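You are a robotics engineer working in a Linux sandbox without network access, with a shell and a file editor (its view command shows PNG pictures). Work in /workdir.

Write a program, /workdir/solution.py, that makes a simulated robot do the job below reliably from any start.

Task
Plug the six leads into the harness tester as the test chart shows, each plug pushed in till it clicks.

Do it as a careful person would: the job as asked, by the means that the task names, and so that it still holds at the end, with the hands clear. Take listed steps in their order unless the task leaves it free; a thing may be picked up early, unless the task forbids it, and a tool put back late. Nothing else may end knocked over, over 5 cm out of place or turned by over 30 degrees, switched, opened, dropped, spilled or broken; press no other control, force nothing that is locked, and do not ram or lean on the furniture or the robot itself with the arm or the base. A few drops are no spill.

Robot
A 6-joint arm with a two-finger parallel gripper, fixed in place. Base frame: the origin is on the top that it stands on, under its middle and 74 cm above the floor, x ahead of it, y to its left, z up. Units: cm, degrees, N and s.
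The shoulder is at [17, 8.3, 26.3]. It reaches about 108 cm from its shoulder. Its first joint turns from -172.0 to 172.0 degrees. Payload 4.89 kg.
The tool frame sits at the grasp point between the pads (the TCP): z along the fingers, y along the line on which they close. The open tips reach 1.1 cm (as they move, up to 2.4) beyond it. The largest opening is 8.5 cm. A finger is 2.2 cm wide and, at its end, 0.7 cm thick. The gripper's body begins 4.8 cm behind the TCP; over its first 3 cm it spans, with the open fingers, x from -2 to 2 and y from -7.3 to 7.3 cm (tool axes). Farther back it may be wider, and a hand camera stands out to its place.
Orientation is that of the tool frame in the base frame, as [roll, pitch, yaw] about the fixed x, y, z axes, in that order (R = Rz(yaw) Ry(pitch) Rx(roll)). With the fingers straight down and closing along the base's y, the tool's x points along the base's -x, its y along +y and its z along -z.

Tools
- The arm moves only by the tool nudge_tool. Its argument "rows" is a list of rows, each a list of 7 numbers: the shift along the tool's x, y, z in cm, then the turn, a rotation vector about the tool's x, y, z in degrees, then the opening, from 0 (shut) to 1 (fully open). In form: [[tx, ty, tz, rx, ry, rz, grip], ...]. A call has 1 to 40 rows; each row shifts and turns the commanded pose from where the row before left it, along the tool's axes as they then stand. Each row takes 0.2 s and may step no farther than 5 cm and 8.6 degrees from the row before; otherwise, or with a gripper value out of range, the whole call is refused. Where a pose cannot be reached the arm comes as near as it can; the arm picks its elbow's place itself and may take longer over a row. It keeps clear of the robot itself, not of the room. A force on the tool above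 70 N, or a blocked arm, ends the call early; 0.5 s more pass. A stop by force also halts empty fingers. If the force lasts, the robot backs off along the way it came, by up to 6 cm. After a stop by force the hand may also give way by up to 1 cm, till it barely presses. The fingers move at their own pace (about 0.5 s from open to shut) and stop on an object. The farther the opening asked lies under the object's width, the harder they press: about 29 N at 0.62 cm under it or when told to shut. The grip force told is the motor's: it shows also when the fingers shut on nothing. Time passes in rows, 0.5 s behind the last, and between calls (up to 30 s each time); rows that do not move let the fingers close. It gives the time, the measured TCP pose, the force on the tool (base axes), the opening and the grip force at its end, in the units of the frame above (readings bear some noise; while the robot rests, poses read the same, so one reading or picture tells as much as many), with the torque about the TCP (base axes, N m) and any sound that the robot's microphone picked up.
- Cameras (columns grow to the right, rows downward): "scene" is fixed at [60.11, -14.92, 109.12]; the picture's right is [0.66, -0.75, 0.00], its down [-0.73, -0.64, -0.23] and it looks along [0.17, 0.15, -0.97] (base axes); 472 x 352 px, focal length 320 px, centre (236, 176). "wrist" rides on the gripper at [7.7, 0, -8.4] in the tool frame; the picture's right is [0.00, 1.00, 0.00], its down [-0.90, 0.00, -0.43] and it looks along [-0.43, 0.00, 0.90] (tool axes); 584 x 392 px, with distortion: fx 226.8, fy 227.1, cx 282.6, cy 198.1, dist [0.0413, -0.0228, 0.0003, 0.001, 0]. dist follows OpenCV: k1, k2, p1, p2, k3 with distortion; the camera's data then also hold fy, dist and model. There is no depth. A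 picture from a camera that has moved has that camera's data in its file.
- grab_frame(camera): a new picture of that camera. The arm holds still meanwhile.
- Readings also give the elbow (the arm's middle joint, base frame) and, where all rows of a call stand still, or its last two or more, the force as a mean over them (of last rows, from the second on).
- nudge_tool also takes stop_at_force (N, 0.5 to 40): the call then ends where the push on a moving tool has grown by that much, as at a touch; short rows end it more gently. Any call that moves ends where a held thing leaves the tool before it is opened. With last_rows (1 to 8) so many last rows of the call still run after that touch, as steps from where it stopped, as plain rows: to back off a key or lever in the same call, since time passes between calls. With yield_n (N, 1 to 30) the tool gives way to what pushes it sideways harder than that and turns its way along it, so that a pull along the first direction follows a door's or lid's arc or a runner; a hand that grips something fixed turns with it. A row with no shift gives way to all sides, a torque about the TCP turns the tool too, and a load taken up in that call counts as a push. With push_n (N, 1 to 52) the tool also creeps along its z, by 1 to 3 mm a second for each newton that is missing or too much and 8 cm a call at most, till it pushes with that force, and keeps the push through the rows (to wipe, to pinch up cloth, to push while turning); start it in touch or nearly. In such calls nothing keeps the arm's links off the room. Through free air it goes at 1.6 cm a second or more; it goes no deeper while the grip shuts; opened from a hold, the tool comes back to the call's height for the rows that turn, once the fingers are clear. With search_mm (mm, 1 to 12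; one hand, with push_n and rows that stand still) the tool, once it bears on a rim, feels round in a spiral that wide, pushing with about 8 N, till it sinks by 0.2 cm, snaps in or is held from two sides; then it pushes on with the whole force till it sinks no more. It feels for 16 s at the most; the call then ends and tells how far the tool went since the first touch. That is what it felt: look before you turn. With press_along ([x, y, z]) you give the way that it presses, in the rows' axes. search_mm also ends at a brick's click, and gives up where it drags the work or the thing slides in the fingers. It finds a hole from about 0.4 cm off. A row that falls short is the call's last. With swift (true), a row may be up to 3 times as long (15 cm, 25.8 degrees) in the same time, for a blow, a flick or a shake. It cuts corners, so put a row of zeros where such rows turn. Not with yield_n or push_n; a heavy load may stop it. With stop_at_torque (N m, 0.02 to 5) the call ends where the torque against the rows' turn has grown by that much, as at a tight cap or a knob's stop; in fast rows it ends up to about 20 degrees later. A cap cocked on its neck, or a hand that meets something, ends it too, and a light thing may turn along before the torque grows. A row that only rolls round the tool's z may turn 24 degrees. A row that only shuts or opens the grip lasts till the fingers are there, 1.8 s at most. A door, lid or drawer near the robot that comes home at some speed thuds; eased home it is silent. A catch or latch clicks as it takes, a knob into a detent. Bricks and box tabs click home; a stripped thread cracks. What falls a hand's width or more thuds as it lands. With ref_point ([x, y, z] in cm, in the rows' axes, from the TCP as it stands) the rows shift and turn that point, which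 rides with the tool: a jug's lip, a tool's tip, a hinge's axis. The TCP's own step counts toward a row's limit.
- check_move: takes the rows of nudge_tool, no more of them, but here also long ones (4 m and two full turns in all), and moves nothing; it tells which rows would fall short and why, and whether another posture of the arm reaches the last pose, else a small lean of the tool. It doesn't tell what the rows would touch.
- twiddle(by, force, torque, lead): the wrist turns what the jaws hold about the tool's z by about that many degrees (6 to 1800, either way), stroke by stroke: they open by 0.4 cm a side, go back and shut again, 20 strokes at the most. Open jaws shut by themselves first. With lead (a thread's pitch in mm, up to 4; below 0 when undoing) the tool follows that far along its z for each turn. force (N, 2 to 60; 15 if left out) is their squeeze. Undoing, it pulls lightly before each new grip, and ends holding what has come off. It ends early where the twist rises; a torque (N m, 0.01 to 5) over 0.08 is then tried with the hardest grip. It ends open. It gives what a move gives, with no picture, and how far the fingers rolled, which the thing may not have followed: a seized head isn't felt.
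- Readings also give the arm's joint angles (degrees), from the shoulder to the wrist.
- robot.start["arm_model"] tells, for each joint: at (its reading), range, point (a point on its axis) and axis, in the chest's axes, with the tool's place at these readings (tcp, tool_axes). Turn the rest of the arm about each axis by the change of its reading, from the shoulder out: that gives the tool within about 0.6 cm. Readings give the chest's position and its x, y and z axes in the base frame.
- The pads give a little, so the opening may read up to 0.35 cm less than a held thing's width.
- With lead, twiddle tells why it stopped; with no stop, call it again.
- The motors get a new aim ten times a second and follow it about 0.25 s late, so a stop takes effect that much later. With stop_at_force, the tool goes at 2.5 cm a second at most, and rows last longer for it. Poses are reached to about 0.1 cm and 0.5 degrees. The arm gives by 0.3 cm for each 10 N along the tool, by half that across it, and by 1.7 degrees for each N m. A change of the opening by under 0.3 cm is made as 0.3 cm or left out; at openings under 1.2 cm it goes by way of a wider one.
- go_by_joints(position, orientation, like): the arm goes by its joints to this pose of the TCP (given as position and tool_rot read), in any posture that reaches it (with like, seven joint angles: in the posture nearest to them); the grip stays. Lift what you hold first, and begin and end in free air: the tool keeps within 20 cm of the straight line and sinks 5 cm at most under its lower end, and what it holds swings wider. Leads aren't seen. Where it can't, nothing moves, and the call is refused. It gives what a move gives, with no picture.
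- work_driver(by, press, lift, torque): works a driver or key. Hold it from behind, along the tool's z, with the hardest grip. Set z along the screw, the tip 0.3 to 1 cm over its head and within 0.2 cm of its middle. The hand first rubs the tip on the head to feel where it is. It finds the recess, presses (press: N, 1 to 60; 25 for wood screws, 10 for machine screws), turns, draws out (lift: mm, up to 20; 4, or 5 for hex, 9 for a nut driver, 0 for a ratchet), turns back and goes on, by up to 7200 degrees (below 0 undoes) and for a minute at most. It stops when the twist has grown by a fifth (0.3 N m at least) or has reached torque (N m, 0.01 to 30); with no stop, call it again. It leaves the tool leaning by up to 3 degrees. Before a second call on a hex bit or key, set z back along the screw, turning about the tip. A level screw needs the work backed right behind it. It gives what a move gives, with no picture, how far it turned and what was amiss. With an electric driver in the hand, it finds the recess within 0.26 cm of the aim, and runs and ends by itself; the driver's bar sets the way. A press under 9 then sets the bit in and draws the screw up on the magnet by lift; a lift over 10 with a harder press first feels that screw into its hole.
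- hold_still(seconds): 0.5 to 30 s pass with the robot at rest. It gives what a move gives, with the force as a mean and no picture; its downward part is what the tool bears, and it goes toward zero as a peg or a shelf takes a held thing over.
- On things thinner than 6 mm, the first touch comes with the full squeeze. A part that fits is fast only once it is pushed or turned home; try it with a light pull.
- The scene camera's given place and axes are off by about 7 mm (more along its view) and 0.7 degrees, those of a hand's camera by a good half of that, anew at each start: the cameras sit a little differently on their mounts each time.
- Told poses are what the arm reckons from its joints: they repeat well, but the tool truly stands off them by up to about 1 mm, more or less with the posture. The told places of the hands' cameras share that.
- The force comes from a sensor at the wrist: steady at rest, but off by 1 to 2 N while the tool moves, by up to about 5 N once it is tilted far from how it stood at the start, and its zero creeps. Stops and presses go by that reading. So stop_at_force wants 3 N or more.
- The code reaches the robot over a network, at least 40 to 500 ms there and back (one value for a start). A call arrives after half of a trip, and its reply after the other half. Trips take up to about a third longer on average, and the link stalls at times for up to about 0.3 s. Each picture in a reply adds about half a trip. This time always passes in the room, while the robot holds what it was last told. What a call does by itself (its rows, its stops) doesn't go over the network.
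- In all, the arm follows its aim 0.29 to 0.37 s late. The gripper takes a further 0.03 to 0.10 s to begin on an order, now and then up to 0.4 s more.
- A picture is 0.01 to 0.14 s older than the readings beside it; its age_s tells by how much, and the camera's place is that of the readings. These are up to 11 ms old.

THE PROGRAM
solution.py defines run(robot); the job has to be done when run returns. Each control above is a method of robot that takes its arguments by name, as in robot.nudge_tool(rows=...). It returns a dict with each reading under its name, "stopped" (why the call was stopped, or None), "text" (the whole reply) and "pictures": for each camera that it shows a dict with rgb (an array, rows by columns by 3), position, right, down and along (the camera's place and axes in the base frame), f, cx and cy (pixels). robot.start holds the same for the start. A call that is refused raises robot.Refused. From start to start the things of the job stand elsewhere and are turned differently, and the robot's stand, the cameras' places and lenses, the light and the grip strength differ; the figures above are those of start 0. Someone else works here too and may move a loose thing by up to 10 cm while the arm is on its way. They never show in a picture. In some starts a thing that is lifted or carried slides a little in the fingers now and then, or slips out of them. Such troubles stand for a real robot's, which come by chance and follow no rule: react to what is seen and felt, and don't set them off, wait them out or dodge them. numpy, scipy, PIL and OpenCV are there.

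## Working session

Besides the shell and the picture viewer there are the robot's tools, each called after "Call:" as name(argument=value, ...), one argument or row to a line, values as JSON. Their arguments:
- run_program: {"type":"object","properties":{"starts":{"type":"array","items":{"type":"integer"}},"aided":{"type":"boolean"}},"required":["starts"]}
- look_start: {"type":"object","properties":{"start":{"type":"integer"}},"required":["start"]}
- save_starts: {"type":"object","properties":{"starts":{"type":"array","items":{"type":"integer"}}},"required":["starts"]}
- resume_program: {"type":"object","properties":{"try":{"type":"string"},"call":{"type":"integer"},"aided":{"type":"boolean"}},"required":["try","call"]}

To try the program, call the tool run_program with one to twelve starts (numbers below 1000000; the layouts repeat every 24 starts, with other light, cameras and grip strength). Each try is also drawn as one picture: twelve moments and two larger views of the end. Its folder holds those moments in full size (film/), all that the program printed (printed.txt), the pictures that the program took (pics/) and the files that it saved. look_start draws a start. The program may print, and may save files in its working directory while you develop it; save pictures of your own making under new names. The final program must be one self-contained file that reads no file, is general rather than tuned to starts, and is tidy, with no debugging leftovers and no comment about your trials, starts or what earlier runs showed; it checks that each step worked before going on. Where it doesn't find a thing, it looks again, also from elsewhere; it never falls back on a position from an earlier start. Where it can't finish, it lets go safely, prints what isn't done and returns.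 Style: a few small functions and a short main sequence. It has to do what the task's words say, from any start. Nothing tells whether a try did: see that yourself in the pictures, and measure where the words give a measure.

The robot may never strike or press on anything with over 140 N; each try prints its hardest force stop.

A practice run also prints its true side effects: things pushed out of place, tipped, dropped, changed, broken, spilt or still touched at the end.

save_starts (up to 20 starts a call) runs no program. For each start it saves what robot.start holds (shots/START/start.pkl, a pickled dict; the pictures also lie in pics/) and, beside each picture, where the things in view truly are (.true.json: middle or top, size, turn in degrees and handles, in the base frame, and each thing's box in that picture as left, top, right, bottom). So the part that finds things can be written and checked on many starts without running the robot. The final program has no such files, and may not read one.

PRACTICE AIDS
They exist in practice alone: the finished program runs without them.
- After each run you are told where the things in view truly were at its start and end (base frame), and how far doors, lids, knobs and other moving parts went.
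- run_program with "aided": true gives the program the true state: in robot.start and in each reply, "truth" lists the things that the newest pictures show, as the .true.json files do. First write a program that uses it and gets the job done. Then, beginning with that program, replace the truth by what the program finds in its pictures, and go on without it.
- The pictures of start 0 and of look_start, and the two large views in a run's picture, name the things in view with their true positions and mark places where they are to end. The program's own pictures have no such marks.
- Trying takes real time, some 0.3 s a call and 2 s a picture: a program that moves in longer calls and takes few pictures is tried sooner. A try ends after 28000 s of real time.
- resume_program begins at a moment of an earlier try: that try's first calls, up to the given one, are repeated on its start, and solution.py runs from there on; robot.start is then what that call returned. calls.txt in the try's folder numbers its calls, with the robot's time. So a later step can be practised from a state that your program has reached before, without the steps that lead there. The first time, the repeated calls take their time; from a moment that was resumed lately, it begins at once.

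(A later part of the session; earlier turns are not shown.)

```bash
cd /workdir && ls && cat build.sh final.sh && wc -l p1_base.py p2_tester.py p3_see.py p4_bench.py p5_handle.py dev.py main_a.py
```

```text
__pycache__
build.sh
data.py
dev.py
edge.py
final.sh
find0.py
geo0.py
geo1.py
geo2.py
lg.sh
lib0.py
main_a.py
main_x.py
ms.sh
old
p1_base.py
p2_tester.py
p3_see.py
p4_bench.py
p5_handle.py
pics
runs
seat.py
shots
sm.sh
sn.sh
so.sh
solution.py
start0
stats.py
tab.py
tm.py
tmp
tt.py
tv.py
vf.py
vg.py
vm.py
#!/bin/bash
cd /workdir; cat p1_base.py p2_tester.py p3_see.py p4_bench.py p5_handle.py dev.py ${1:-main_a.py} > solution.py; python -m py_compile solution.py; python -m pyflakes solution.py 2>/dev/null
#!/bin/bash
# tidy build without logging -> ${1:-solution.py}
cd /workdir; python - ${1:-solution.py} <<'PY'
import sys,re
parts=[]
for f in 'p1_base.py p2_tester.py p3_see.py p4_bench.py p5_handle.py main_a.py'.split():
    s=open(f).read()
    s=re.sub(r'except Trouble as trouble:(\n\s*log\()',r'except Trouble:\1',s)
    parts.append(''.join(l for l in s.splitlines(True) if not re.match(r'\s*log\(',l)).strip('\n'))
open(sys.argv[1],'w').write('\n\n\n'.join(parts)+'\n')
PY
python -m py_compile ${1:-solution.py}; python -m pyflakes ${1:-solution.py}; grep -n 'log(\|truth\|feel(' ${1:-solution.py}; awk 'length>128{print FILENAME": "FNR": "length}' ${1:-solution.py}; wc ${1:-solution.py}
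  260 p1_base.py
  121 p2_tester.py
  316 p3_see.py
  180 p4_bench.py
  839 p5_handle.py
   56 dev.py
   47 main_a.py
 1819 total
```

```bash
cd /workdir && cat main_a.py dev.py && cat p5_handle.py
```

```text
# ---------------------------------------------------------------- the job

def plug_all(bench):
    """Plug in one lead after the other; a lead that will not go in is left for the next round."""
    stuck = set()
    for _ in range(2 * len(CHART)):
        colours = [colour for colour in CHART if bench.open_sockets(colour) and colour not in stuck]
        if not colours:
            break
        colour = next_lead(bench, colours)
        log("LEAD", colour)
        if not all(plug_in(bench, colour) for _ in range(2) if bench.open_sockets(colour)):
            stuck.add(colour)


def withdraw(bench):
    """Let go and bring the hand clear of the work."""
    with contextlib.suppress(Trouble):
        let_go(bench)
    with contextlib.suppress(Trouble):
        bench.go_home()
        bench.arm.shift(10 * UP)


def run(robot):
    arm = Arm(robot)
    try:
        calibrate(arm)
    except Trouble as trouble:
        print(f"Not done: no lead is plugged in, since {trouble}.")
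        return
    bench = Bench(arm)
    with contextlib.suppress(Trouble):
        unweave(bench)
    for _ in range(ROUNDS):
        try:
            plug_all(bench)
            press_flush(bench)
            if check_sockets(bench, COLOUR_OF):
                break
        except Trouble as trouble:
            print(f"Trouble: {trouble}.")
            withdraw(bench)
    withdraw(bench)
    left = [f"{colour} in {name}" for name, colour in COLOUR_OF.items() if name not in bench.seated]
    log("SEATED", len(bench.seated), left)
    print(f"Not done: {', '.join(left)}." if left else "All twelve plugs have clicked in and sit as the chart shows.")
# ---------------------------------------------------------------- dev only
import pickle, time, traceback
np.set_printoptions(suppress=True, linewidth=200)
CAP = 2800
LOG = open('log.txt', 'w')
class Proxy:
    def __init__(s, robot):
        s._r = robot; s.start = robot.start; s.Refused = robot.Refused; s.n = 0; s.truth = None; s.arm = None; s.calls = 0; s.bench = None
        global PROXY; PROXY = s
    def __getattr__(s, name):
        f = getattr(s._r, name)
        def call(**k):
            r = f(**k); s.calls += 1
            if r.get('clock', 0) > CAP: log('CAPPED', sorted(set(COLOUR_OF) - s.bench.seated)); raise RuntimeError('cap')
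            if name == 'grab_frame':
                s.n += 1; s.truth = r.get('truth'); a = s.arm; pic = dict(r['pictures'][k['camera']])
                pic['rgb'] = cv2.imencode('.png', pic['rgb'])[1]
                pickle.dump(dict(pic=pic, truth=s.truth, tester=a.tester, mount=a.mount, white=a.white, seated={n: COLOUR_OF[n] for n in s.bench.seated} if s.bench else {},
                                 reply={x: a.reply[x] for x in ('position', 'tool_rot', 'grip_width', 'clock', 'joint angles')}, call=s.calls), open(f'f{s.n:03d}.pkl', 'wb'))
            elif r.get('stopped') and 'as much as was asked' not in r['stopped']: log('  stopped:', r['stopped'][:150])
            if 'heard' in r['text'] and 'heard: snap\n' not in r['text'] + '\n': log('  ', [l for l in r['text'].split('\n') if 'heard' in l])
            return r
        return call
_init = Arm.__init__
def _init2(self, robot):
    robot = Proxy(robot); _init(self, robot); robot.arm = self
Arm.__init__ = _init2
_binit = Bench.__init__
def _binit2(self, arm):
    _binit(self, arm); arm.robot.bench = self
    pickle.dump((arm.tester, arm.mount, arm.white, arm.hand), open('calib.pkl', 'wb'))
Bench.__init__ = _binit2
T0 = time.time()
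def log(*a):
    LOG.write(f"[c{PROXY.calls} f{PROXY.n} t{PROXY.arm.reply['clock']:.0f} w{time.time()-T0:.0f}] " + ' '.join(map(str, a)) + '\n'); LOG.flush()
def truth_near(bench, plug):
    t = bench.arm.tester; out = []
    for x in PROXY.truth or []:
        if x['name'] == plug.colour + ' plug':
            p = turn('z', -t[2]) @ (np.array(x['centre']) - [t[0], t[1], 0])
            out.append((np.linalg.norm(p - plug.place), f"TRUE d{(p - plug.place).round(2)} yaw {wrap(x['yaw'] - t[2]):.0f} tilt {x['tilt']} z {x.get('foot_top_z')}"))
    return min(out)[1] if out else ''


def resume(robot, rundir, start, seated=None, opening=FULL_OPEN):
    s = pickle.load(open(f'/workdir/shots/{start % 24}/start.pkl', 'rb'))
    for k in ('arm_model', 'chest position'): robot.start.setdefault(k, s[k])
    arm = Arm(robot)
    arm.tester, arm.mount, arm.white, arm.hand = pickle.load(open(f'/workdir/runs/{rundir}/calib.pkl', 'rb'))
    arm.opening = opening
    bench = Bench(arm); bench.seated = set(seated or ())
    return arm, bench
def feel(arm):
    back = turn('z', -arm.tester[2]); r = arm.reply
    heard = [l for l in r['text'].split('\n') if 'heard' in l or 'sound' in l]
    return f"p{arm.pose()[0].round(2)} a{arm.pose()[1].round(1)} F{(back @ r['wrist_force']).round(1)} T{(back @ r['torque']).round(2)} w{r['grip_width']} {heard}"
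# ---------------------------------------------------------------- gripping

@dataclass
class Grasp:
    """A pose of the hand, its opening and the plug that it takes. A run-up along the plug clears what lies on it."""
    place: np.ndarray
    angles: np.ndarray
    opening: float
    plug: Plug
    run_up: float = 0.0
    cost: float = 0.0
    is_direct: bool = True
    widths: tuple = (0.9, 2.5)

    @property
    def pose(self):
        return self.place, self.angles

    def way_in(self):
        entry = self.place + self.run_up * turn("z", self.plug.angles[0])[:, 1]
        along = hand_axes(self.angles)[:, 2]
        return [(entry + height * along / along[2], self.angles) for height in (APPROACH, 4.0, 0.0)] + [self.pose]

    def landing(self):
        """Where the fingertips come down, and the line on which they close."""
        axes = hand_axes(self.angles)
        return self.way_in()[2][0] + TIP * axes[:, 2], axes[:, 1]

    def lands_on(self, plug):
        """Whether a finger would come down on some other plug."""
        tips = both_sides(lattice(((-1.3, 1.3), (self.opening / 2, self.opening / 2 + 1), (0.8, TIP)), (10, 4, 3)))
        local = (self.way_in()[2][0] + tips @ hand_axes(self.angles).T - plug.place) @ plug.axes
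        return ((local > [-1.1, -1.4, -2]) & (local < [1.1, 2.3, 1])).all(1).any()

    def nose_room(self):
        """How far the plug's nose stands out before the fingertips."""
        tips = self.place + corners(((-PAD_HALF, PAD_HALF), (0,), (TIP,))) @ hand_axes(self.angles).T
        return ((self.plug.points(NOSE_TIP) - tips) @ self.plug.axes[:, 1]).min()

    def carrying(self, nose, angles=(0, 0, 0)):
        """The hand's pose that has the plug's nose at this place, and the plug at these angles."""
        change = turn("ZYX", angles) @ self.plug.axes.T
        heading = self.angles[0] + wrap(angles[0] - self.plug.angles[0])
        return (nose + change @ (self.place - self.plug.points(NOSE_TIP)),
                hand_angles(change @ hand_axes(self.angles), heading))

    def carried(self, place, angles):
        """The plug, when the hand is at this pose."""
        change = hand_axes(angles) @ hand_axes(self.angles).T
        return Plug(self.plug.colour, place + change @ (self.plug.place - self.place),
                    Rotation.from_matrix(change @ self.plug.axes).as_euler("ZYX", degrees=True))

    def either_way(self):
        """This grasp and, for a hand that stands steep enough, the same with the fingers swapped and the camera behind."""
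        return [self] + [replace(self, angles=self.angles * [1, -1, -1] + [half_turn, 0, 0], cost=self.cost + 0.3)
                         for half_turn in (180, -180) if self.angles[2] < 25]

    def finger_clutter(self, sights, inner, place):
        """How much lies at the tips, beside the fingers (from some way off the middle) and between them, at a place."""
        axes, sides = hand_axes(self.angles).T, (inner, self.opening / 2 + 0.85)
        outside = [both_sides(lattice(((-1.3, 1.3), sides, depths), (9, 4, 5))) for depths in ((1.2, TIP - 0.1), (-2.4, 0.6))]
        between = lattice(((-1.2, 1.2), (-0.36 * self.opening, 0.36 * self.opening), (-2.4, 1.0)), (8, 9, 9))
        return np.array([*(clutter(sights, place + points @ axes) for points in outside),
                         other_leads(sights, place + between @ axes, self.plug)])


def cheapest_first(grasps):
    return sorted(grasps, key=lambda grasp: grasp.cost)


def twisted(plug, skew, roll):
    """A plug as it will lie between fingers that are turned and rolled by so much against it."""
    return replace(plug, place=plug.place + abs(roll) / 50 * UP, angles=plug.angles + [skew, roll, 0])


def plug_grasp(plug, tilt, twist=(0, 0), front=0.85, lift=0.2, run_up=0.0):
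    """Fingers on both sides of a plug, their front edge so far before its middle and their tips so high."""
    plug = twisted(plug, *twist)
    axes = hand_axes((0, 0, tilt))
    tips = corners(((-PAD_HALF, PAD_HALF), (0,), (TIP,))) @ axes.T
    place = [0, front - tips[:, 1].max(), lift - LYING_Z - tips[:, 2].min()]
    opening = 2.75 + 0.04 * abs(twist[0]) + 0.025 * abs(twist[1])
    return Grasp(plug.points(place), hand_angles(plug.axes @ axes, plug.angles[0]), opening, plug, run_up)


def seat_angles(arm, grasp, socket, roll=0):
    """The angles of a held plug at which the arm reaches a socket: square, or at the end of its reach a little askew."""
    deep = socket_place(socket) + [0, 0.6, 0]
    leans = (np.array([side * askew, side * askew / 10 + roll, 0]) for askew in np.arange(0, 6.5, 0.1) for side in (-1, 1))
    return next((angles for angles in leans if arm.in_reach(*grasp.carrying(deep, angles), margin=0.15)), None)


def tilt_costs(arm, plug, socket):
    """The tilts of the hand that get a plug into a socket, each with a cost that is nothing for the squarest."""
    leans = {tilt: seat_angles(arm, plug_grasp(plug, tilt), socket) for tilt in TILTS}
    askew = {tilt: abs(lean[0]) for tilt, lean in leans.items() if lean is not None}
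    if not askew:
        raise Trouble(f"{socket} is out of reach")
    best = min(askew, key=askew.get)
    return {tilt: 0.004 * abs(tilt - best) + 0.4 * (askew[tilt] - askew[best]) for tilt in askew}


def ways_to_socket(bench, grasp, socket):
    """Paths that lift a plug and bring it before its socket; a first plug spreads its lead along the bench's front."""
    mouth, lean = socket_place(socket), seat_angles(bench.arm, grasp, socket)
    nose = grasp.plug.points(NOSE_TIP)
    lanes = (-14, -10, -5) if len(bench.open_sockets(grasp.plug.colour)) == 2 else (-7, -4)
    if bench.loops_around(grasp.plug.place):
        lanes = sorted({max(lane, min(nose[1], -3.5)) for lane in lanes})
    lifted = raised(grasp.pose, CARRY_Z - grasp.plug.place[2])
    clear = lifted[0] - [0, max(nose[1] + 3.0, 0), 0], lifted[1]
    for lane in lanes if lean is not None else ():
        for inward in (1, 4):
            way = [lifted, clear, grasp.carrying(np.array([mouth[0] - inward * np.sign(mouth[0]), lane, CARRY_Z]), lean),
                   grasp.carrying(mouth + [0.12 * lean[0], -3.2, 1.2], lean)]
            if bench.is_open_way([grasp.pose] + way, 2.0, ignore_seated=True):
                yield way
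                break


def grasp_risk(bench, grasp, sights):
    """The risk that the fingers miss or meet something; a run-up may also sweep a lead against the nose or draw it taut."""
    plug, inner = grasp.plug, grasp.opening / 2 - 0.12
    risk = grasp.finger_clutter(sights, inner, grasp.way_in()[2][0]) @ [3, 5, 25]
    risk += 0.3 * bench.times_tried(grasp) + 6 * max(0.62 - plug.match, 0)
    if grasp.run_up:
        risk += 0.15 + 0.03 * max(grasp.run_up, 0) + grasp.finger_clutter(sights, inner, grasp.place) @ [0.4, 1.5, 0]
    if grasp.run_up > 3:
        ahead = plug.points(lattice(((-0.6, 0.6), (2.3, 4.8), (-0.5, 0.2)), (4, 14, 2)))
        risk += 3 * other_leads(sights, ahead, plug) + bench.strains(grasp.landing()[0], plug.points([0, -1.5, 0]))
    return risk


def plan_grasp(bench, plug, sights, socket):
    """The best grasp of a loose plug, or None. One that does not reach the socket serves to lay the plug elsewhere."""
    options, costs = [], tilt_costs(bench.arm, plug, socket)
    for tilt, twist, (front, lift), run_up in itertools.product(TILTS, TWISTS, HOLDS, (0, -2.3, 2, 4, 6)):
        if run_up and (any(twist) or front < 0.5):
            continue
        grasp = replace(plug_grasp(plug, tilt, twist, front, lift, run_up), is_direct=tilt in costs and not twist[1])
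        grasp.cost = (costs.get(tilt, 0.7) + 0.018 * abs(twist[0]) + 0.05 * abs(twist[1]) + 0.1 * (0.85 - front)
                      + 0.15 * (lift - 0.2) + grasp_risk(bench, grasp, sights))
        options += grasp.either_way()
    return next((grasp for grasp in cheapest_first(options)
                 if bench.can_take(grasp) and (not grasp.is_direct or any(ways_to_socket(bench, grasp, socket)))), None)


def pace(bench, place):
    """The step and the force limit for a move to or from a place: gentler among finished leads."""
    return {"step": 0.2, "force": 4.5} if bench.loops_around(place) else {"step": 0.5, "force": 6}


def take(bench, grasp, opening=0.0):
    """Come down on a grasp and shut the fingers; gives the width of what they hold."""
    arm = bench.arm
    over, near, entry, _ = grasp.way_in()
    bench.landings.append(grasp.landing())
    bench.travel(over, grasp.opening)
    arm.move(near)
    if not arm.move(entry, step=0.5, force=6):
        if arm.pose()[0][2] > entry[0][2] + 0.4:
            log("landed", feel(arm), entry[0].round(1))
            raise Trouble("the fingers came down on something")
        arm.shift(0.12 * UP)
    if grasp.run_up and not arm.shift(grasp.place - entry[0], **pace(bench, entry[0])):
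        back_out(bench, grasp)
        raise Trouble("the fingers ran into something")
    return arm.grip(opening)


def back_out(bench, grasp):
    """Open the fingers and undo a run-up, so that a lead that it swept along lies slack again."""
    bench.arm.grip(grasp.opening)
    bench.arm.move(grasp.way_in()[2], step=0.4, force=8)


def let_go(bench):
    """Open the fingers a little and draw them out, up and away from the tester."""
    arm = bench.arm
    if arm.opening <= 1:
        arm.grip(np.clip(arm.reply["grip_width"] + 0.9, 1.6, FULL_OPEN))
    place, angles = arm.pose()
    if place[2] < SAFE_Z:
        along = hand_axes(angles)[:, 2]
        out = place + 2.5 * along / along[2], angles
        ways = [out, raised(out, max(SAFE_Z + 1 - out[0][2], 1))], [raised((place, angles), SAFE_Z + 1 - place[2])]
        arm.move(*ways[not arm.in_reach(*ways[0][-1])], step=1.0, force=15)


# ---------------------------------------------------------------- moving a plug to a better spot

def hides(colour, plug):
    """How much a lead, once it hangs between its sockets, is in the way of a loose plug."""
    left, right = (socket_place(name)[0] for name in CHART[colour])
    x = np.linspace(left, right, 41)
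    y = -4 - 0.43 * np.sqrt(CABLE_LENGTH ** 2 - (right - left) ** 2) * (1 - abs(np.linspace(-1, 1, 41)) ** 1.5)
< truncated lines 300-664 >
...of reach")


def tamp(bench, socket):
    """Push the plug in a socket on from behind, a fingertip on each side of its cable; says whether it clicked."""
    arm, heard = bench.arm, len(bench.arm.sounds)
    take(bench, grasp_in_socket(bench, socket, 1.1, from_behind=True), opening=1.0)
    arm.shift([0, 2.5, 0], step=0.15, force=24)
    log("tamp", socket, arm.sounds[heard:], feel(arm)[:22])
    arm.shift([0, -0.9, 0], step=0.5, force=24)
    let_go(bench)
    return "snap" in arm.sounds[heard:]


def reseat(bench, socket):
    """Push home a plug that sticks short of its seat; one that stays stuck is drawn out for a new try."""
    clicked = socket in bench.seated
    bench.seated.discard(socket)
    for _ in range(3):
        clicked |= tamp(bench, socket)
        gap = bench.look_at_sockets([socket])[0].get(socket)
        if gap is None:
            return
        if clicked and gap < FLUSH:
            return bench.seated.add(socket)
    grasp = grasp_in_socket(bench, socket, gap)
    if abs(take(bench, grasp) - PLUG_WIDTH) < 0.25:
        lay_down(bench, grasp, [Plug(grasp.plug.colour, np.array([0.8 * grasp.place[0], -12, LYING_Z]), np.zeros(3))])
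    raise Trouble(f"the plug did not click into {socket}")


def check_sockets(bench, names):
    """Look at some sockets, and push home the plugs that stick in them short of the click; says whether all was well."""
    gaps, _ = bench.look_at_sockets(names)
    doubtful = [name for name in names if name not in bench.seated or gaps.get(name, np.inf) > FLUSH]
    bench.seated -= set(doubtful) - set(gaps)
    for name in [name for name in doubtful if name in gaps]:
        try:
            reseat(bench, name)
        except Trouble as trouble:
            log("TROUBLE", trouble)
            let_go(bench)
    return not doubtful


def press_flush(bench):
    """Push once more on plugs that stand askew or out farther than the rest; a black outline comes out a little short."""
    for _ in range(2):
        gaps, skews = bench.look_at_sockets(bench.seated)
        gaps = {name: gap + 0.07 * (COLOUR_OF[name] == "black") for name, gap in gaps.items()}
        proud = [name for name, gap in gaps.items() if gap > np.median(list(gaps.values())) + 0.07 or skews[name] > 0.15]
        for name in proud:
            tamp(bench, name)
        if not proud:
            return


# ---------------------------------------------------------------- drawing a lead out of the way

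def hook_pose(place, heading):
    """The pose that has the fingertips just over the bench at some place, and lower beyond the bench's edge."""
    axes = hand_axes((heading, 0, HOOK_TILT))
    height = 0.04 if place[1] > BENCH_FRONT - 6 else -0.4
    return [*place[:2], height - PAD_HALF * axes[2, 0]] - TIP * axes[:, 2], np.array([heading, 0, HOOK_TILT])


def hook_start(plugs, sights):
    """A bare place between the two legs of a loose lead and the place of its bend, or None."""
    footprint = lattice(((-1.3, 1.3), (-1.3, 1.3), (0.1, 0.4)), (9, 9, 2))
    legs = [[point for point, _, _ in trace_cable(sights, plug, 15)] for plug in plugs]
    for step, (left, right) in reversed(list(enumerate(zip(*legs)))[7:]):
        place = (left + right) / 2 * [1, 1, 0]
        if 3.2 < np.linalg.norm(left - right) < 9 and place[1] > BENCH_FRONT + 1 and clutter(sights, place + footprint) < 0.06:
            rod = place - (plugs[0].place + plugs[1].place) / 2 * [1, 1, 0]
            return place, place + (18 - step) * rod / np.linalg.norm(rod)
    return None


def drags(bench, plugs, sights):
    """Ways to draw a loose lead to the front by its bend: each a cost, the plugs as they would trail, and a path."""
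    start = hook_start(plugs, sights)
    if start is None:
        return
    (landing, bend), colour = start, plugs[0].colour
    heading = np.degrees(np.arctan2(bend[0] - landing[0], landing[1] - bend[1]))
    body, fingers, room = (lattice(((-half, half), span, (-0.6, 0)), (13, 13, 2))
                           for half, span in ((1.0, (-2, 0)), (2.6, (-2, 0)), (2.4, (-3.5, 2.5))))
    for way in (0, -18, 18):
        path = [hook_pose(landing, heading), hook_pose(bend, heading)]
        cost = 0.2 + 0.003 * abs(way) + 0.3 * sum(np.linalg.norm(landing - old) < 3 for old, _ in bench.landings)
        for far in range(2, 25, 2):
            swing = (way - heading) * (1 - np.exp(-far / 18))
            place = bend - far * turn("z", way)[:, 1]
            path = path + [hook_pose(place, heading + swing)]
            trailing = [Plug(colour, place + turn("z", swing) @ (plug.place - bend), plug.angles + [swing, 0, 0])
                        for plug in plugs]
            cost += 0.01 + 2 * sum(clutter(sights, plug.points(body), colour) for plug in trailing)
            cost += 4 * clutter(sights, place + LYING_Z * UP + fingers @ turn("z", heading + swing).T, colour)
            if cost > 0.7 or min(plug.place[1] for plug in trailing) < PARKING_Y or not bench.is_free(*raised(path[-1], 1), HOOK_OPENING):
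                break
            yield cost + 4 * sum(clutter(sights, plug.points(room), colour) for plug in trailing), trailing, path


def draw_back(bench, path):
    """Set the shut fingers down inside a lead's bend, open them to its width and draw it along a path."""
    arm = bench.arm
    bench.landings.append((path[0][0] * [1, 1, 0], UP))
    bench.travel(raised(path[0], APPROACH), 0.6)
    arm.move(raised(path[0], 2))
    if arm.move(raised(path[0], 0.2), step=0.5, force=6):
        arm.grip(HOOK_OPENING)
        arm.move(*path, step=0.5, force=8)
        log("hook end", bool(arm.reply["stopped"]), feel(arm), path[-1][0].round(1))
        arm.shift(0.8 * turn("z", arm.pose()[1][0])[:, 1] + 0.2 * UP, step=0.5, force=8)
    arm.grip(1.6)
    let_go(bench)


# ---------------------------------------------------------------- parting leads that are woven together

def bend_pinches(bench, found, sights):
    """Pinches at the bends of leads that run both over and under another; those of the upper one come first."""
    over, options = crossings(sights, found), []
    for colour, other in itertools.permutations(found, 2):
        below = over.count((other, colour))
        for plug in found[colour] if below and (colour, other) in over else ():
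            pieces = [(0.3 * below + 0.08 * abs(step - 19), point, heading)
                      for step, (point, heading, seen) in enumerate(trace_cable(sights, plug, 23)) if seen > 0.6 and step > 15]
            options += itertools.islice(pinches(bench, plug, pieces, sights), 1)
    log("OVER", over, [(g.plug.colour, g.place.round(), round(g.cost, 2)) for g in options])
    return cheapest_first(options)


def lanes(bench, grasp, sights):
    """Paths that lay a lead, hanging from its bend, on the bench with its plugs toward the tester; the freest come first."""
    arc = [(0, -22.5 * np.cos(rise), TIP + 0.6 + 26 * np.sin(rise)) for rise in np.radians([80, 60, 45, 30, 15, 0])]
    arc = np.array([(0, -8, 33), (0, 0, 32)] + arc)
    strips = [lattice((across, along, (0.3, 0.3)), (31, 30, 1)) for across, along in (((-6, 6), (-7, 3)), ((-4, 4), (-23, 0)))]
    options, start = [], bench.arm.pose()
    for x, swing in itertools.product(np.arange(-34.0, 37.0), (0, -20, 20, -35, 35)):
        plugs, axes = np.array([x, 22.5 * np.cos(np.radians(swing)) - 28, 0]), turn("z", swing).T
        cost = np.dot([14, 5], [clutter(sights, plugs + strip @ axes, grasp.plug.colour) for strip in strips])
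        for side, tilt in itertools.product((90, -90), (5, 25, -15)):
            path = [(place, np.array([swing + side, 0, tilt])) for place in plugs + arc @ axes]
            options.append((cost + 0.004 * abs(swing) + 0.01 * abs(tilt - grasp.angles[2]) + 0.005 * abs(x - start[0][0]), path))
    return (path for _, path in sorted(options, key=cost_of) if bench.is_free(*path[1], 1.0) and bench.is_open_way([start] + path, 1.0))


def lift_out(bench, grasp, sights):
    """Lift a lead by its bend till it hangs clear of the others, and lay it down in a free lane."""
    ways = [[raised(grasp.pose, 1), (np.array([share * grasp.place[0], -15, HANG_Z]), grasp.angles)] for share in (1, 0.7, 0.3)]
    way = next((way for way in ways if bench.is_open_way(way, 1.0)), None)
    if way is None or not grasp.widths[0] < take(bench, grasp) < grasp.widths[1]:
        raise Trouble(f"the {grasp.plug.colour} lead was not gripped alone")
    log("LIFT", grasp.plug.colour, grasp.place.round(1), grasp.angles.round(), round(grasp.cost, 2), bench.arm.reply["grip_width"])
    path = [raised(grasp.pose, 0.3)]
    if bench.arm.move(*way, step=0.6, force=6):
        path = next(lanes(bench, grasp, sights), path)
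    log("lane", path[-1][0].round(1), path[-1][1], bench.arm.reply["grip_width"])
    bench.arm.move(*path, step=0.6, force=6)
    let_go(bench)


def unweave(bench):
    """Part loose leads that are woven together, or they would end up wound round each other."""
    colours = list(CHART)
    for _ in range(3):
        found, sights = bench.survey(colours)
        grasps = bend_pinches(bench, found, sights)
        if not grasps:
            return
        try:
            lift_out(bench, grasps[0], sights)
            colours.remove(grasps[0].plug.colour)
        except Trouble as trouble:
            log("TROUBLE", trouble)
            let_go(bench)


# ---------------------------------------------------------------- what to do next

def pair_ends(plugs, sockets):
    """Loose plugs with their sockets, the left one with A. First comes the one that spreads the lead more."""
    if len(sockets) == 1 or len(plugs) == 1:
        return [(plugs[0], min(sockets, key=lambda name: abs(socket_place(name)[0] - plugs[0].place[0])))]
    right = sum(plug.axes[:, 0] for plug in plugs) + [0.3, 0, 0]
    left, right = sorted(plugs, key=lambda plug: plug.place @ right)
    spreads = [np.linalg.norm(socket_place(name) - other.place) for name, other in zip(sockets, (right, left))]
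    ends = [(left, sockets[0]), (right, sockets[1])][::1 if spreads[0] > spreads[1] else -1]
    return ends if min(spreads) > 9 else ends[:1]


def fetch_unseen(bench, colour):
    """Draw out by its cable a plug that shows nowhere on the bench, as if it lay beneath its socket."""
    socket = bench.chance.choice(bench.open_sockets(colour))
    plug = Plug(colour, np.array([socket_place(socket)[0], -3.0, LYING_Z]), np.zeros(3))
    if not pull_free(bench, plug, [bench.look_from(plug.place + [side, -4, 22]) for side in (-6, 6)], socket):
        raise Trouble(f"no loose {colour} plug was found")


def plug_in(bench, colour, tries=28):
    """Get one more plug of a lead into its socket, freeing it first where it is awkward; says whether it went."""
    open_before, pulls, misses = bench.open_sockets(colour), 0, 0
    for attempt in range(tries):
        try:
            plugs = bench.find(colour)
            if not plugs:
                fetch_unseen(bench, colour)
                continue
            ends = pair_ends(plugs, bench.open_sockets(colour))
            plug, socket = ends[attempt // 4 % len(ends)]
            plug, sights = bench.inspect(plug)
            grasp = plan_grasp(bench, plug, sights, socket)
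            log("plug", colour, socket, plug.place.round(2), plug.angles.round(1), round(plug.match, 2), grasp and round(grasp.cost, 2), truth_near(bench, plug))
            risk = (grasp.cost if grasp else np.inf) + 0.3 * misses - 0.5 * pulls - 0.6
            pulls += risk > 0
            if not (risk > 0 and pull_free(bench, plug, sights, socket, budget=0.8 + 5 * risk)) and grasp:
                insert(bench, grasp, sights, socket)
        except Trouble as trouble:
            log("TROUBLE", trouble)
            misses += 1
            let_go(bench)
            bench.go_home()
            check_sockets(bench, bench.open_sockets(colour))
        if "pop" in bench.arm.sounds:
            check_sockets(bench, COLOUR_OF)
            bench.arm.sounds.clear()
        if bench.seated.intersection(open_before):
            return True
    return False


def hindrance(colour, own_plugs, plugs):
    """How much a lead, as it is carried to its sockets and then hangs there, hinders taking some other plugs."""
    swept = [socket_place(name)[0] for name in CHART[colour]] + [plug.place[0] for plug in own_plugs]
    return sum(hides(colour, plug) + 0.18 * (min(swept) < plug.place[0] < max(swept)) for plug in plugs)


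def plan_leads(bench, found, sights):
    """The best lead to plug in next, and the path of a drag that should come before it, if any.

    The best order takes upper, begun and entangled leads early, and hinders the other plugs least, where they lie
    or are drawn to. Of two entangled leads the one with more slack comes second. Only a lead that crosses no other is drawn.
    """
    over, options, harm = set(crossings(sights, found)), {}, {}
    for late, plugs in found.items():
        entangled = [other for other in found if {(late, other), (other, late)} <= over]
        is_urgent = entangled or len(bench.open_sockets(late)) == 1 or any(bench.loops_around(plug.place) for plug in plugs)
        options[late] = [(0.0, plugs, None)]
        if not is_urgent and len(plugs) == 2 and not any(late in pair for pair in over):
            options[late] += drags(bench, plugs, sights)
        for early in found:
            harm[early, late] = (np.array([hindrance(early, found[early], option[1]) for option in options[late]])
                                 + 1.2 * ((late, early) in over) + 0.4 * bool(is_urgent)
                                 + 0.2 * (early in entangled) * max(socket_span(late) - socket_span(early), 0))

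    def costs(order):
        return [np.array([option[0] for option in options[late]]) + sum(harm[early, late] for early in order[:number])
                for number, late in enumerate(order)]

    order = min(itertools.permutations(found), key=lambda order: sum(cost.min() for cost in costs(order)))
    chosen = [options[colour][cost.argmin()] for colour, cost in zip(order, costs(order))]
    log({colour: ([(*p.place[:2].round().astype(int).tolist(), round(p.angles[0])) for p in plugs]) for colour, plugs in found.items()})
    log("ORDER", " ".join(f"{colour[:3]}{cost.min():.1f}" + "".join("<" + a[:3] for a, b in over if b == colour) + (f"(drag {option[1][0].place[:2].round()})" if option[2] else "") for colour, cost, option in zip(order, costs(order), chosen)))
    return order[0], min((option for option in chosen if option[2]), key=cost_of, default=[None])[-1]


def next_lead(bench, colours):
    """Draw back the leads that would come to lie under others, and give the lead to plug in next."""
    for _ in colours:
        colour, path = plan_leads(bench, *bench.survey(colours))
        if path is None:
            break
        try:
            draw_back(bench, path)
        except Trouble as trouble:
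            log("TROUBLE", trouble)
            let_go(bench)
    return colour
```

```bash
cd /workdir && ./build.sh && sed -n 195,520p p5_handle.py
```

```text
(no output)
```

```bash
cd /workdir && python -c "import ast;ast.parse(open('solution.py').read())"; wc -l solution.py; sed -n 196,520p p5_handle.py
```

```text
1819 solution.py
    y = -4 - 0.43 * np.sqrt(CABLE_LENGTH ** 2 - (right - left) ** 2) * (1 - abs(np.linspace(-1, 1, 41)) ** 1.5)
    near = np.clip(1.6 - np.hypot(x - plug.place[0], y - plug.place[1]).min() / 3.5, 0, 1)
    inside = left < plug.place[0] < right and plug.place[1] > np.interp(plug.place[0], x, y)
    beneath = np.clip([2 - abs(plug.place[0] - x[[0, -1]]).min() / 2.7, 2.25 + plug.place[1] / 4], 0, 1).prod()
    return max(near, 0.5 * inside, 3 * beneath)


def exposure(bench, spot):
    """How much the other leads, and the finished ones above all, are in the way of a plug laid on some spot."""
    return max(hides(colour, spot) * (1 if bench.open_sockets(colour) else 1.6) for colour in CHART if colour != spot.colour)


def reach_cost(bench, spot, tilts):
    """The cost of the best plain grasp of a plug on some spot, given the costs of the hand's tilts."""
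    grasps = [grasp for tilt in tilts for grasp in replace(plug_grasp(spot, tilt), cost=tilts[tilt]).either_way()]
    return next((grasp.cost for grasp in cheapest_first(grasps) if bench.can_take(grasp)), 2.0)


def free_spots(bench, plug, sights, socket):
    """Poses to which a plug can be swung on its cable, with room to be gripped there: each a cost and a pose, best first."""
    anchors = [socket_place(name) + [0, -4, 0] for name in CHART[plug.colour] if name in bench.seated]
    room = lattice(((-2.8, 2.8), (-4.5, 2.5), (-0.5, 1.7)), (12, 15, 2))
    tilts, spots = tilt_costs(bench.arm, plug, socket), []
    for across, along in itertools.product(np.arange(-15.0, 16.0, 2.5), np.arange(-20.0, 11.0, 2.5)):
        place = (plug.place + turn("z", plug.angles[0]) @ [across, along, 0]) * [1, 1, 0] + LYING_Z * UP
        spot = Plug(plug.colour, place, np.array([wrap(plug.angles[0] - np.degrees(np.arctan(across / 14))), 0, 0]))
        is_slack = all(np.linalg.norm(place - anchor) < CABLE_LENGTH - 4 for anchor in anchors)
        if is_slack and -27 < place[1] < -7 and abs(place[0]) < 38 and np.hypot(across, along) > 3:
            points = spot.points(room)
            unseen = 1 - np.max([sight.shows("shown", points) for sight in sights], axis=0).mean()
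            spots.append((6 * clutter(sights, points, plug.colour) + 0.7 * unseen + 0.015 * np.hypot(across, along)
                          + 0.004 * abs(spot.angles[0]) + 0.012 * abs(place[1] + 19) + bench.chance.uniform(0, 0.1)
                          + 0.8 * exposure(bench, spot) + 3 * bench.would_loop(plug, place), spot))
    return sorted(((cost + reach_cost(bench, spot, tilts), spot) for cost, spot in sorted(spots, key=cost_of)[:50]), key=cost_of)


def pinches(bench, plug, pieces, sights):
    """Pinches on some pieces (cost, place, heading) of a plug's cable; those on this cable alone and with room come first."""
    flat = Plug(plug.colour, plug.place * [1, 1, 0] + LYING_Z * UP, plug.angles * [1, 0, 0])
    options = []
    for cost, point, heading in pieces:
        around = lattice(((-0.6, 0.6), (-1.5, 1.5), (0, 0.3)), (5, 11, 2)) @ turn("z", heading).T
        cost += 2 * clutter(sights, point + around, plug.colour)
        for side, skew, tilt in itertools.product((0, 180), (0, -25, 25), (5, 25, 45)):
            angles = np.array([wrap(heading + side + skew), 0.0, tilt])
            axes = hand_axes(angles)
            lowest = point + turn("z", angles[0]) @ [0, -PAD_HALF * (1 - tilt / 60), max(0.06 - point[2], -1.3)]
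            grasp = Grasp(lowest - TIP * axes[:, 2] + PAD_HALF * axes[:, 0], angles, 1.6 + 0.03 * abs(skew), flat,
                          widths=(0.12, 0.55))
            if bench.is_free(*grasp.pose, grasp.opening):
                grasp.cost = (cost + 0.003 * tilt + 0.005 * abs(skew) + 0.0005 * abs(angles[0]) + 0.3 * bench.times_tried(grasp)
                              + grasp.finger_clutter(sights, 0.5 + 0.02 * abs(skew), grasp.place) @ [4, 8, 15]
                              + bench.chance.uniform(0, 0.1))
                options.append(grasp)
    return filter(bench.can_take, cheapest_first(options))


def cable_grasps(bench, plug, sights):
    """Pinches on a plug's cable, best close behind the plug."""
    pieces = [(0.025 * abs(step - 1.5), point, heading)
              for step, (point, heading, seen) in enumerate(trace_cable(sights, plug, 18)) if seen > 0.6]
    pieces += [(0.3 + 0.025 * np.linalg.norm(point - plug.place), point, heading)
               for point, heading in cable_pieces(sights, plug.colour) if 3.5 < np.linalg.norm(point - plug.place) < 20]
    return pinches(bench, plug, pieces, sights)


def swept_clutter(grasp, path, sights):
    """How much lies in the way of the fingertips and of the plug, as the shut hand follows a path."""
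    plug_points = lattice(((-0.9, 0.9), (-2.5, 2.2), (-0.2, 1.0)), (3, 6, 2))
    tip_points = lattice(((-1.1, 1.1), (-0.55 * grasp.opening, 0.55 * grasp.opening), (0, TIP)), (3, 3, 3))
    total = 0.0
    for start, end in zip([grasp.pose] + path, path):
        points = [np.vstack([grasp.carried(place, angles).points(plug_points), place + tip_points @ hand_axes(angles).T])
                  for place, angles in in_steps([start, end], 1.0, 90.0)[1:]]
        total += np.linalg.norm(end[0] - start[0]) * clutter(sights, np.vstack(points), grasp.plug.colour)
    return total


def pull_paths(bench, grasp, plug, spot):
    """Paths, with their costs, that bring a plug to a spot: a near pinch lifts or steers it, a far one only draws it."""
    rod, move = (grasp.place - plug.place) * [1, 1, 0], (spot.place - plug.place) * [1, 1, 0]
    drawn = move @ rod / np.linalg.norm(rod)
    if np.linalg.norm(rod) < 8:
        end = grasp.carrying(spot.points(NOSE_TIP), spot.angles)
        costs = {0.7: 0.1 * max(-drawn, 0), 4.0: 2.0 * bench.strains(plug.place, spot.place)}
    else:
        end = grasp.place + move, grasp.angles
        costs = {0.7: 0.1 * (np.linalg.norm(move) - drawn) + 0.05 * max(8 - drawn, 0)}
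    for lift, cost in costs.items() if end[0][1] > BENCH_FRONT + 1 else ():
        yield cost + bench.strains(grasp.place, end[0]), [raised(grasp.pose, lift), raised(end, lift), raised(end, 0.3)]


def cable_pulls(bench, plug, sights, socket):
    """Ways to bring a plug to a free spot by its cable: each a cost, a pinch and a path."""
    spots = free_spots(bench, plug, sights, socket)[:40]
    return [(grasp.cost + spot_cost + path_cost + 0.6 * swept_clutter(grasp, path[:2], sights), grasp, path)
            for grasp in itertools.islice(cable_grasps(bench, plug, sights), 6) for spot_cost, spot in spots
            for path_cost, path in pull_paths(bench, grasp, plug, spot)]


def front_grasps(bench, plug, sights, crowd):
    """Grips on the front of a plug or on its nose alone that miss the other plugs of a crowd; the safest come first."""
    options = []
    for (skew, roll), run_up, (tilt, front, opening) in itertools.product(TWISTS, (0, 1.5), FRONT_HOLDS):
        grasp = plug_grasp(plug, tilt, (skew, roll), front, run_up=run_up)
        grasp.opening = opening + 0.015 * front * abs(skew) + 0.025 * abs(roll)
        if not any(grasp.lands_on(other) for other in crowd if other is not plug):
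            grasp.cost = 0.008 * abs(skew) + 0.025 * abs(roll) + 0.1 * (front - 2) + grasp_risk(bench, grasp, sights)
            options += grasp.either_way()
    return filter(bench.can_take, cheapest_first(options))


def nose_pulls(bench, plug, sights, crowd):
    """Ways to draw a plug out of a tangle by its front, best away from a crowd of plugs: each a cost, a grasp and a path."""
    room = lattice(((-2.2, 2.2), (-1.6, 2.6), (-0.5, 1.2)), (12, 10, 3))
    beside = sum((other.place - plug.place) @ plug.axes[:, 0] for other in crowd)
    for grasp in itertools.islice(front_grasps(bench, plug, sights, crowd), 3):
        for across, along in ((0, 4), (0, 6), (-2.5, 4), (2.5, 4), (-4, 2), (4, 2), (-4, 6), (4, 6)):
            place = plug.place + turn("z", plug.angles[0]) @ [across, along, 0]
            spot = Plug(plug.colour, place, plug.angles - [5 * across, 0, 0])
            nose = spot.points(NOSE_TIP)
            end = grasp.carrying(nose, spot.angles)
            path = [raised(grasp.pose, 0.3), raised(end, 0.3), end]
            if BENCH_FRONT + 3 < nose[1] < -2:
                yield (grasp.cost + 6 * clutter(sights, spot.points(room), plug.colour) + 0.03 * across * np.clip(beside, -2, 2)
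                       + 0.6 * swept_clutter(grasp, path[1:2], sights) + 2 * bench.strains(plug.place, nose)
                       + 0.4 * exposure(bench, spot), grasp, path)


def neighbours(bench, plug, sights):
    """The loose plugs that lie against a plug."""
    guesses = [guess for colour in CHART if bench.open_sockets(colour) for guess in guess_plugs(sights[0], colour, plug.place, 4.0)]
    others = distinct([fit_plug(sights, guess) for guess in distinct(guesses)])
    return [other for other in others if other.match > 0.55 and 1.6 < np.linalg.norm(other.place - plug.place) < 3.8]


def plan_pull(bench, plug, sights, socket, budget):
    """The cheapest grasp and path that free a plug, or None. A plug that lies against it may be drawn away instead."""
    crowd = [plug] + neighbours(bench, plug, sights[:2])
    options = [(cost + 0.6 * (len(crowd) > 1), *way) for cost, *way in cable_pulls(bench, plug, sights, socket)]
    options += [way for drawn in crowd if drawn.match > 0.5 for way in nose_pulls(bench, drawn, sights, crowd)]
    for cost, grasp, path in sorted(options, key=cost_of):
        if cost < budget and bench.is_open_way(path, grasp.opening):
            log("pull", grasp.plug.colour, "nose" * (grasp.widths[0] > 0.5), round(cost, 2), round(grasp.cost, 2), [o.colour for o in crowd[1:]], grasp.place.round(1), grasp.angles.round(), "lift", round(path[0][0][2] - grasp.place[2], 1), "by", (path[1][0] - path[0][0])[:2].round(1))
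            return grasp, path
    return None


def pull_free(bench, plug, sights, socket, budget=np.inf):
    """Make room to grip an awkward plug; says whether a way was found that costs no more than some budget."""
    plan = plan_pull(bench, plug, sights + bench.look_behind(plug), socket, budget)
    if plan is None:
        return False
    arm, (grasp, path) = bench.arm, plan
    width = take(bench, grasp)
    log("pinch", width)
    if not grasp.widths[0] < width < grasp.widths[1]:
        raise Trouble(f"the {grasp.plug.colour} lead was not gripped alone")
    if not arm.move(*path, step=0.4, force=4):
        log("pull stopped", feel(arm))
        back = (grasp.place - arm.pose()[0]) * [1, 1, 0]
        arm.shift(back * 3 / max(np.linalg.norm(back), 7.5), step=0.4, force=4)
        arm.shift((path[-1][0] - arm.pose()[0]) * UP, step=0.4, force=4)
    bench.last_seen[grasp.plug.colour] = grasp.carried(*arm.pose()).place
    let_go(bench)
    return True


def lay_down(bench, grasp, spots, roll=0):
    """Lay a held plug on the first of these spots that the hand gets to."""
    arm = bench.arm
    place, angles = arm.pose()
    if grasp.carried(place, angles).points(NOSE_TIP)[1] > -2.5 and place[2] > SOCKET_Z:
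        arm.shift([0, -3, 0], step=0.5, force=25)
    for spot in spots:
        start = arm.pose()
        end = grasp.carrying(spot.points(NOSE_TIP) + (0.2 + abs(roll) / 30) * UP, spot.angles + [0, roll, 0])
        path = [raised(start, max(CARRY_Z - grasp.carried(*start).place[2], 0)), raised(end, CARRY_Z - spot.place[2]), end]
        if arm.reply["grip_width"] > 1 and bench.is_open_way([start] + path, 2.0, ignore_seated=True):
            log("lay down", spot.place.round(1), spot.angles.round(), roll)
            if arm.move(*path[:2], **pace(bench, spot.place)):
                arm.move(end, step=0.5, force=5)
                bench.last_seen[spot.colour] = spot.place
                return
    if arm.reply["grip_width"] > 1 and grasp.carried(*arm.pose()).place[1] < -7:
        arm.shift((grasp.place - arm.pose()[0]) * UP, step=0.5, force=4)


# ---------------------------------------------------------------- plugging in

def check_hold(bench, grasp):
    """Look at a held plug; where its nose shows from the front, correct the grasp by how far it has slid and turned."""
    arm, colour = bench.arm, grasp.plug.colour
    if not 1.45 < arm.reply["grip_width"] < 2.5:
        raise Trouble(f"the {colour} plug is not between the fingers")
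    view, plug = arm.look(), grasp.carried(*arm.pose())
    window = np.zeros(view.picture["rgb"].shape[:2], np.uint8)
    for box in (((-0.85, 0.85), (-2.6, 1.6), (0.6, 0.8)), ((-1.6, 1.6), (1.5, 3.4), (0.6, 0.8))):
        cv2.fillConvexPoly(window, cv2.convexHull(view.pixels(plug.points(corners(box))).round().astype(np.int32)), 1)
    sight = Sight(view, arm.white, window == 0)
    if is_straddled(sight, plug):
        raise Trouble(f"another lead is between the fingers with the {colour} plug")
    if (view.place - plug.place) @ plug.axes[:, 1] < -5 or sight.shows("shown", plug.points(NOSE)).max() < 0.5:
        return grasp
    fitted = fit_plug([sight], plug)
    if fitted.match < 0.6:
        fitted = max(fitted, fit_plug([sight], replace(plug, place=plug.points([0, -1.2, 0]))), key=lambda fit: fit.match)
    slid, turned = (fitted.place - plug.place) @ plug.axes[:, 1], wrap(fitted.angles[0] - plug.angles[0])
    log("hold", arm.reply["grip_width"], "slid", round(slid, 2), "turned", round(turned, 1), round(fitted.match, 2), round(plug.angles[0]), truth_near(bench, plug))
    if fitted.match < 0.3 or not -1.7 < slid < 1.0 or abs(turned) > 15:
        raise Trouble(f"the {colour} plug is not in its place between the fingers")
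    aside = (fitted.place - plug.place) @ view.axes[:, 0]
    if fitted.match > 0.7 and abs(aside) < 0.3 and abs(turned) < 3:
        arm.centre_camera(aside)
        log("aside", round(aside, 2), arm.mount[0].round(2))
    place = grasp.plug.points([-0.45 * np.radians(turned), slid, 0])
    return replace(grasp, plug=Plug(colour, place, grasp.plug.angles + [turned, 0, 0]))


def press(bench, grasp, socket, lean):
    """Push a held plug at its socket, and rock it where it sticks; says whether it clicked, and how deep it went."""
    arm = bench.arm
    for pitch in (0, 6, -6):
        heard, nose = len(arm.sounds), grasp.carried(*arm.pose()).points(NOSE_TIP)
        angles = lean + [0, 0, pitch]
        arm.move(grasp.carrying(nose, angles), grasp.carrying(nose * [1, 0, 1] + [0, 2.3, 0], angles),
                 step=0.15, force=22 + abs(lean[0]))
        depth = grasp.carried(*arm.pose()).points(NOSE_TIP)[1]
        log("push", socket, (0, 0, pitch), (grasp.carried(*arm.pose()).points(NOSE_TIP) - socket_place(socket)).round(2), arm.reply["grip_width"], arm.sounds[heard:], bool(arm.reply["stopped"]), lean.round(1))
        if arm.sounds[heard:][-1:] == ["snap"]:
            return True, depth
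        if arm.reply["grip_width"] < 1.5 or depth > 1.2:
            raise Trouble(f"the plug gave way in the fingers at {socket}")
        if depth < 0.25 or not arm.reply["stopped"] or abs(lean[0]) > 2:
            break
    return False, depth


def is_wedged(arm):
    """Whether the held plug resists a small move to the side."""
    start = arm.pose()
    free = arm.shift([-0.6 * np.sign(start[0][0]), 0, 0], step=0.1, force=6)
    arm.move(start, step=0.2, force=20)
    return not free


def push_home(bench, grasp, socket):
    """Get a held plug into its socket, aiming about the best place so far till it enters; says whether it clicked."""
    arm, aim, deepest = bench.arm, socket_place(socket) + [0, -0.7, -0.05], 0.25
    for x, z, roll in AIMS:
        lean = seat_angles(arm, grasp, socket, roll)
        if lean is None:
            continue
        nose = grasp.carried(*arm.pose()).points(NOSE_TIP)
        out = [grasp.carrying(nose * [1, 0, 1] + [0, -0.7, 0], lean)] if nose[1] > -0.7 else []
        arm.move(*out, grasp.carrying(aim + [x, 0, z], lean), step=0.5, force=25 if out else 10)
        clicked, depth = press(bench, grasp, socket, lean)
        if clicked or depth > 0.3 and is_wedged(arm):
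            return clicked
        if depth > deepest:
            aim, deepest = aim + [x, 0, z], depth
    raise Trouble(f"the plug did not enter {socket}")


def slide_out(bench, grasp, sights):
    """Slide a held plug low over the bench till no other lead lies on it and it can be lifted; gives the grasp there."""
    beside = lattice(((-1.35, 1.35), (-4.0, 2.6), (0.4, 2.8)), (2, 34, 3))
    options = []
    for across, along in itertools.product((0, -2.5, 2.5), (0, -2, 2, -3.5, 3.5, -5, 5)):
        pose = grasp.place + turn("z", grasp.plug.angles[0]) @ [across, along, 0.4], grasp.angles
        plug = grasp.carried(*pose)
        is_clear = plug.points(NOSE)[:, 1].max() < -0.7 and bench.is_free(*pose, 2.0)
        if across == along == 0 or is_clear and along * grasp.run_up >= 0 and not bench.strains(grasp.place, pose[0]):
            options.append((7 * clutter(sights, plug.points(beside), plug.colour) + 0.5 * swept_clutter(grasp, [pose], sights)
                            + 0.03 * abs(along) + 0.06 * abs(across) + 0.3 * bool(grasp.run_up and not along)
                            + (not is_clear), across, along, pose))
    log("out", [(round(float(o[0]), 2), *o[1:3]) for o in (options[0], min(options))])
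    pose = min(options)[-1]
    bench.arm.move(pose, **pace(bench, pose[0]))
    place, angles = raised(pose, -0.4)
    return replace(grasp, place=place, plug=grasp.carried(place, angles))


def carry(bench, grasp, socket):
    """Bring a held plug before its socket; where its lead catches, take another way."""
    for way in ways_to_socket(bench, grasp, socket):
        if bench.arm.move(*way, **pace(bench, grasp.plug.place)):
            return
        log("caught", feel(bench.arm))
        if bench.arm.reply["grip_width"] < 1.5:
            raise Trouble(f"the {grasp.plug.colour} plug slipped from the fingers")
    raise Trouble(f"the {grasp.plug.colour} plug did not get to {socket}")


def regrip(bench, grasp, plug):
    """Open the fingers and shut them anew on a plug that lies so; gives that grasp, or None where there is no room."""
    place, angles = grasp.carrying(plug.points(NOSE_TIP), plug.angles)
    if not bench.is_free(place, angles, grasp.opening):
        return None
    bench.arm.grip(grasp.opening)
    bench.arm.move((place, angles), force=6)
    bench.arm.grip(0.0)
    log("regrip", plug.angles.round(), bench.arm.reply["grip_width"])
    return replace(grasp, place=place, angles=angles, plug=plug)


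def pick_up(bench, planned):
    """Take a plug, and again where it stands on an edge or has moved in the fingers; gives the grasp as it came out."""
    grasp, width = planned, take(bench, planned)
    log("grasp", grasp.angles.round(1), grasp.opening, "run-up", grasp.run_up, round(grasp.cost, 2), width, grasp.is_direct)
    for roll in (14, -14, 28, -28) if 2.09 < width < 2.55 else ():
        if abs(bench.arm.reply["grip_width"] - PLUG_WIDTH) > 0.1:
            grasp = regrip(bench, planned, twisted(planned.plug, 0, roll)) or grasp
    try:
        held = check_hold(bench, grasp)
        has_moved = np.linalg.norm(held.plug.place - grasp.plug.place) > 0.28 or abs(held.plug.angles - grasp.plug.angles)[0] > 1.8
        again = has_moved and regrip(bench, grasp, held.plug)
        return check_hold(bench, again) if again else held
    except Trouble:
        back_out(bench, planned)
        raise


def set_aside(bench, grasp, sights, socket):
    """Lay a held plug on a free spot; one that lay on its side is rolled on the way."""
```

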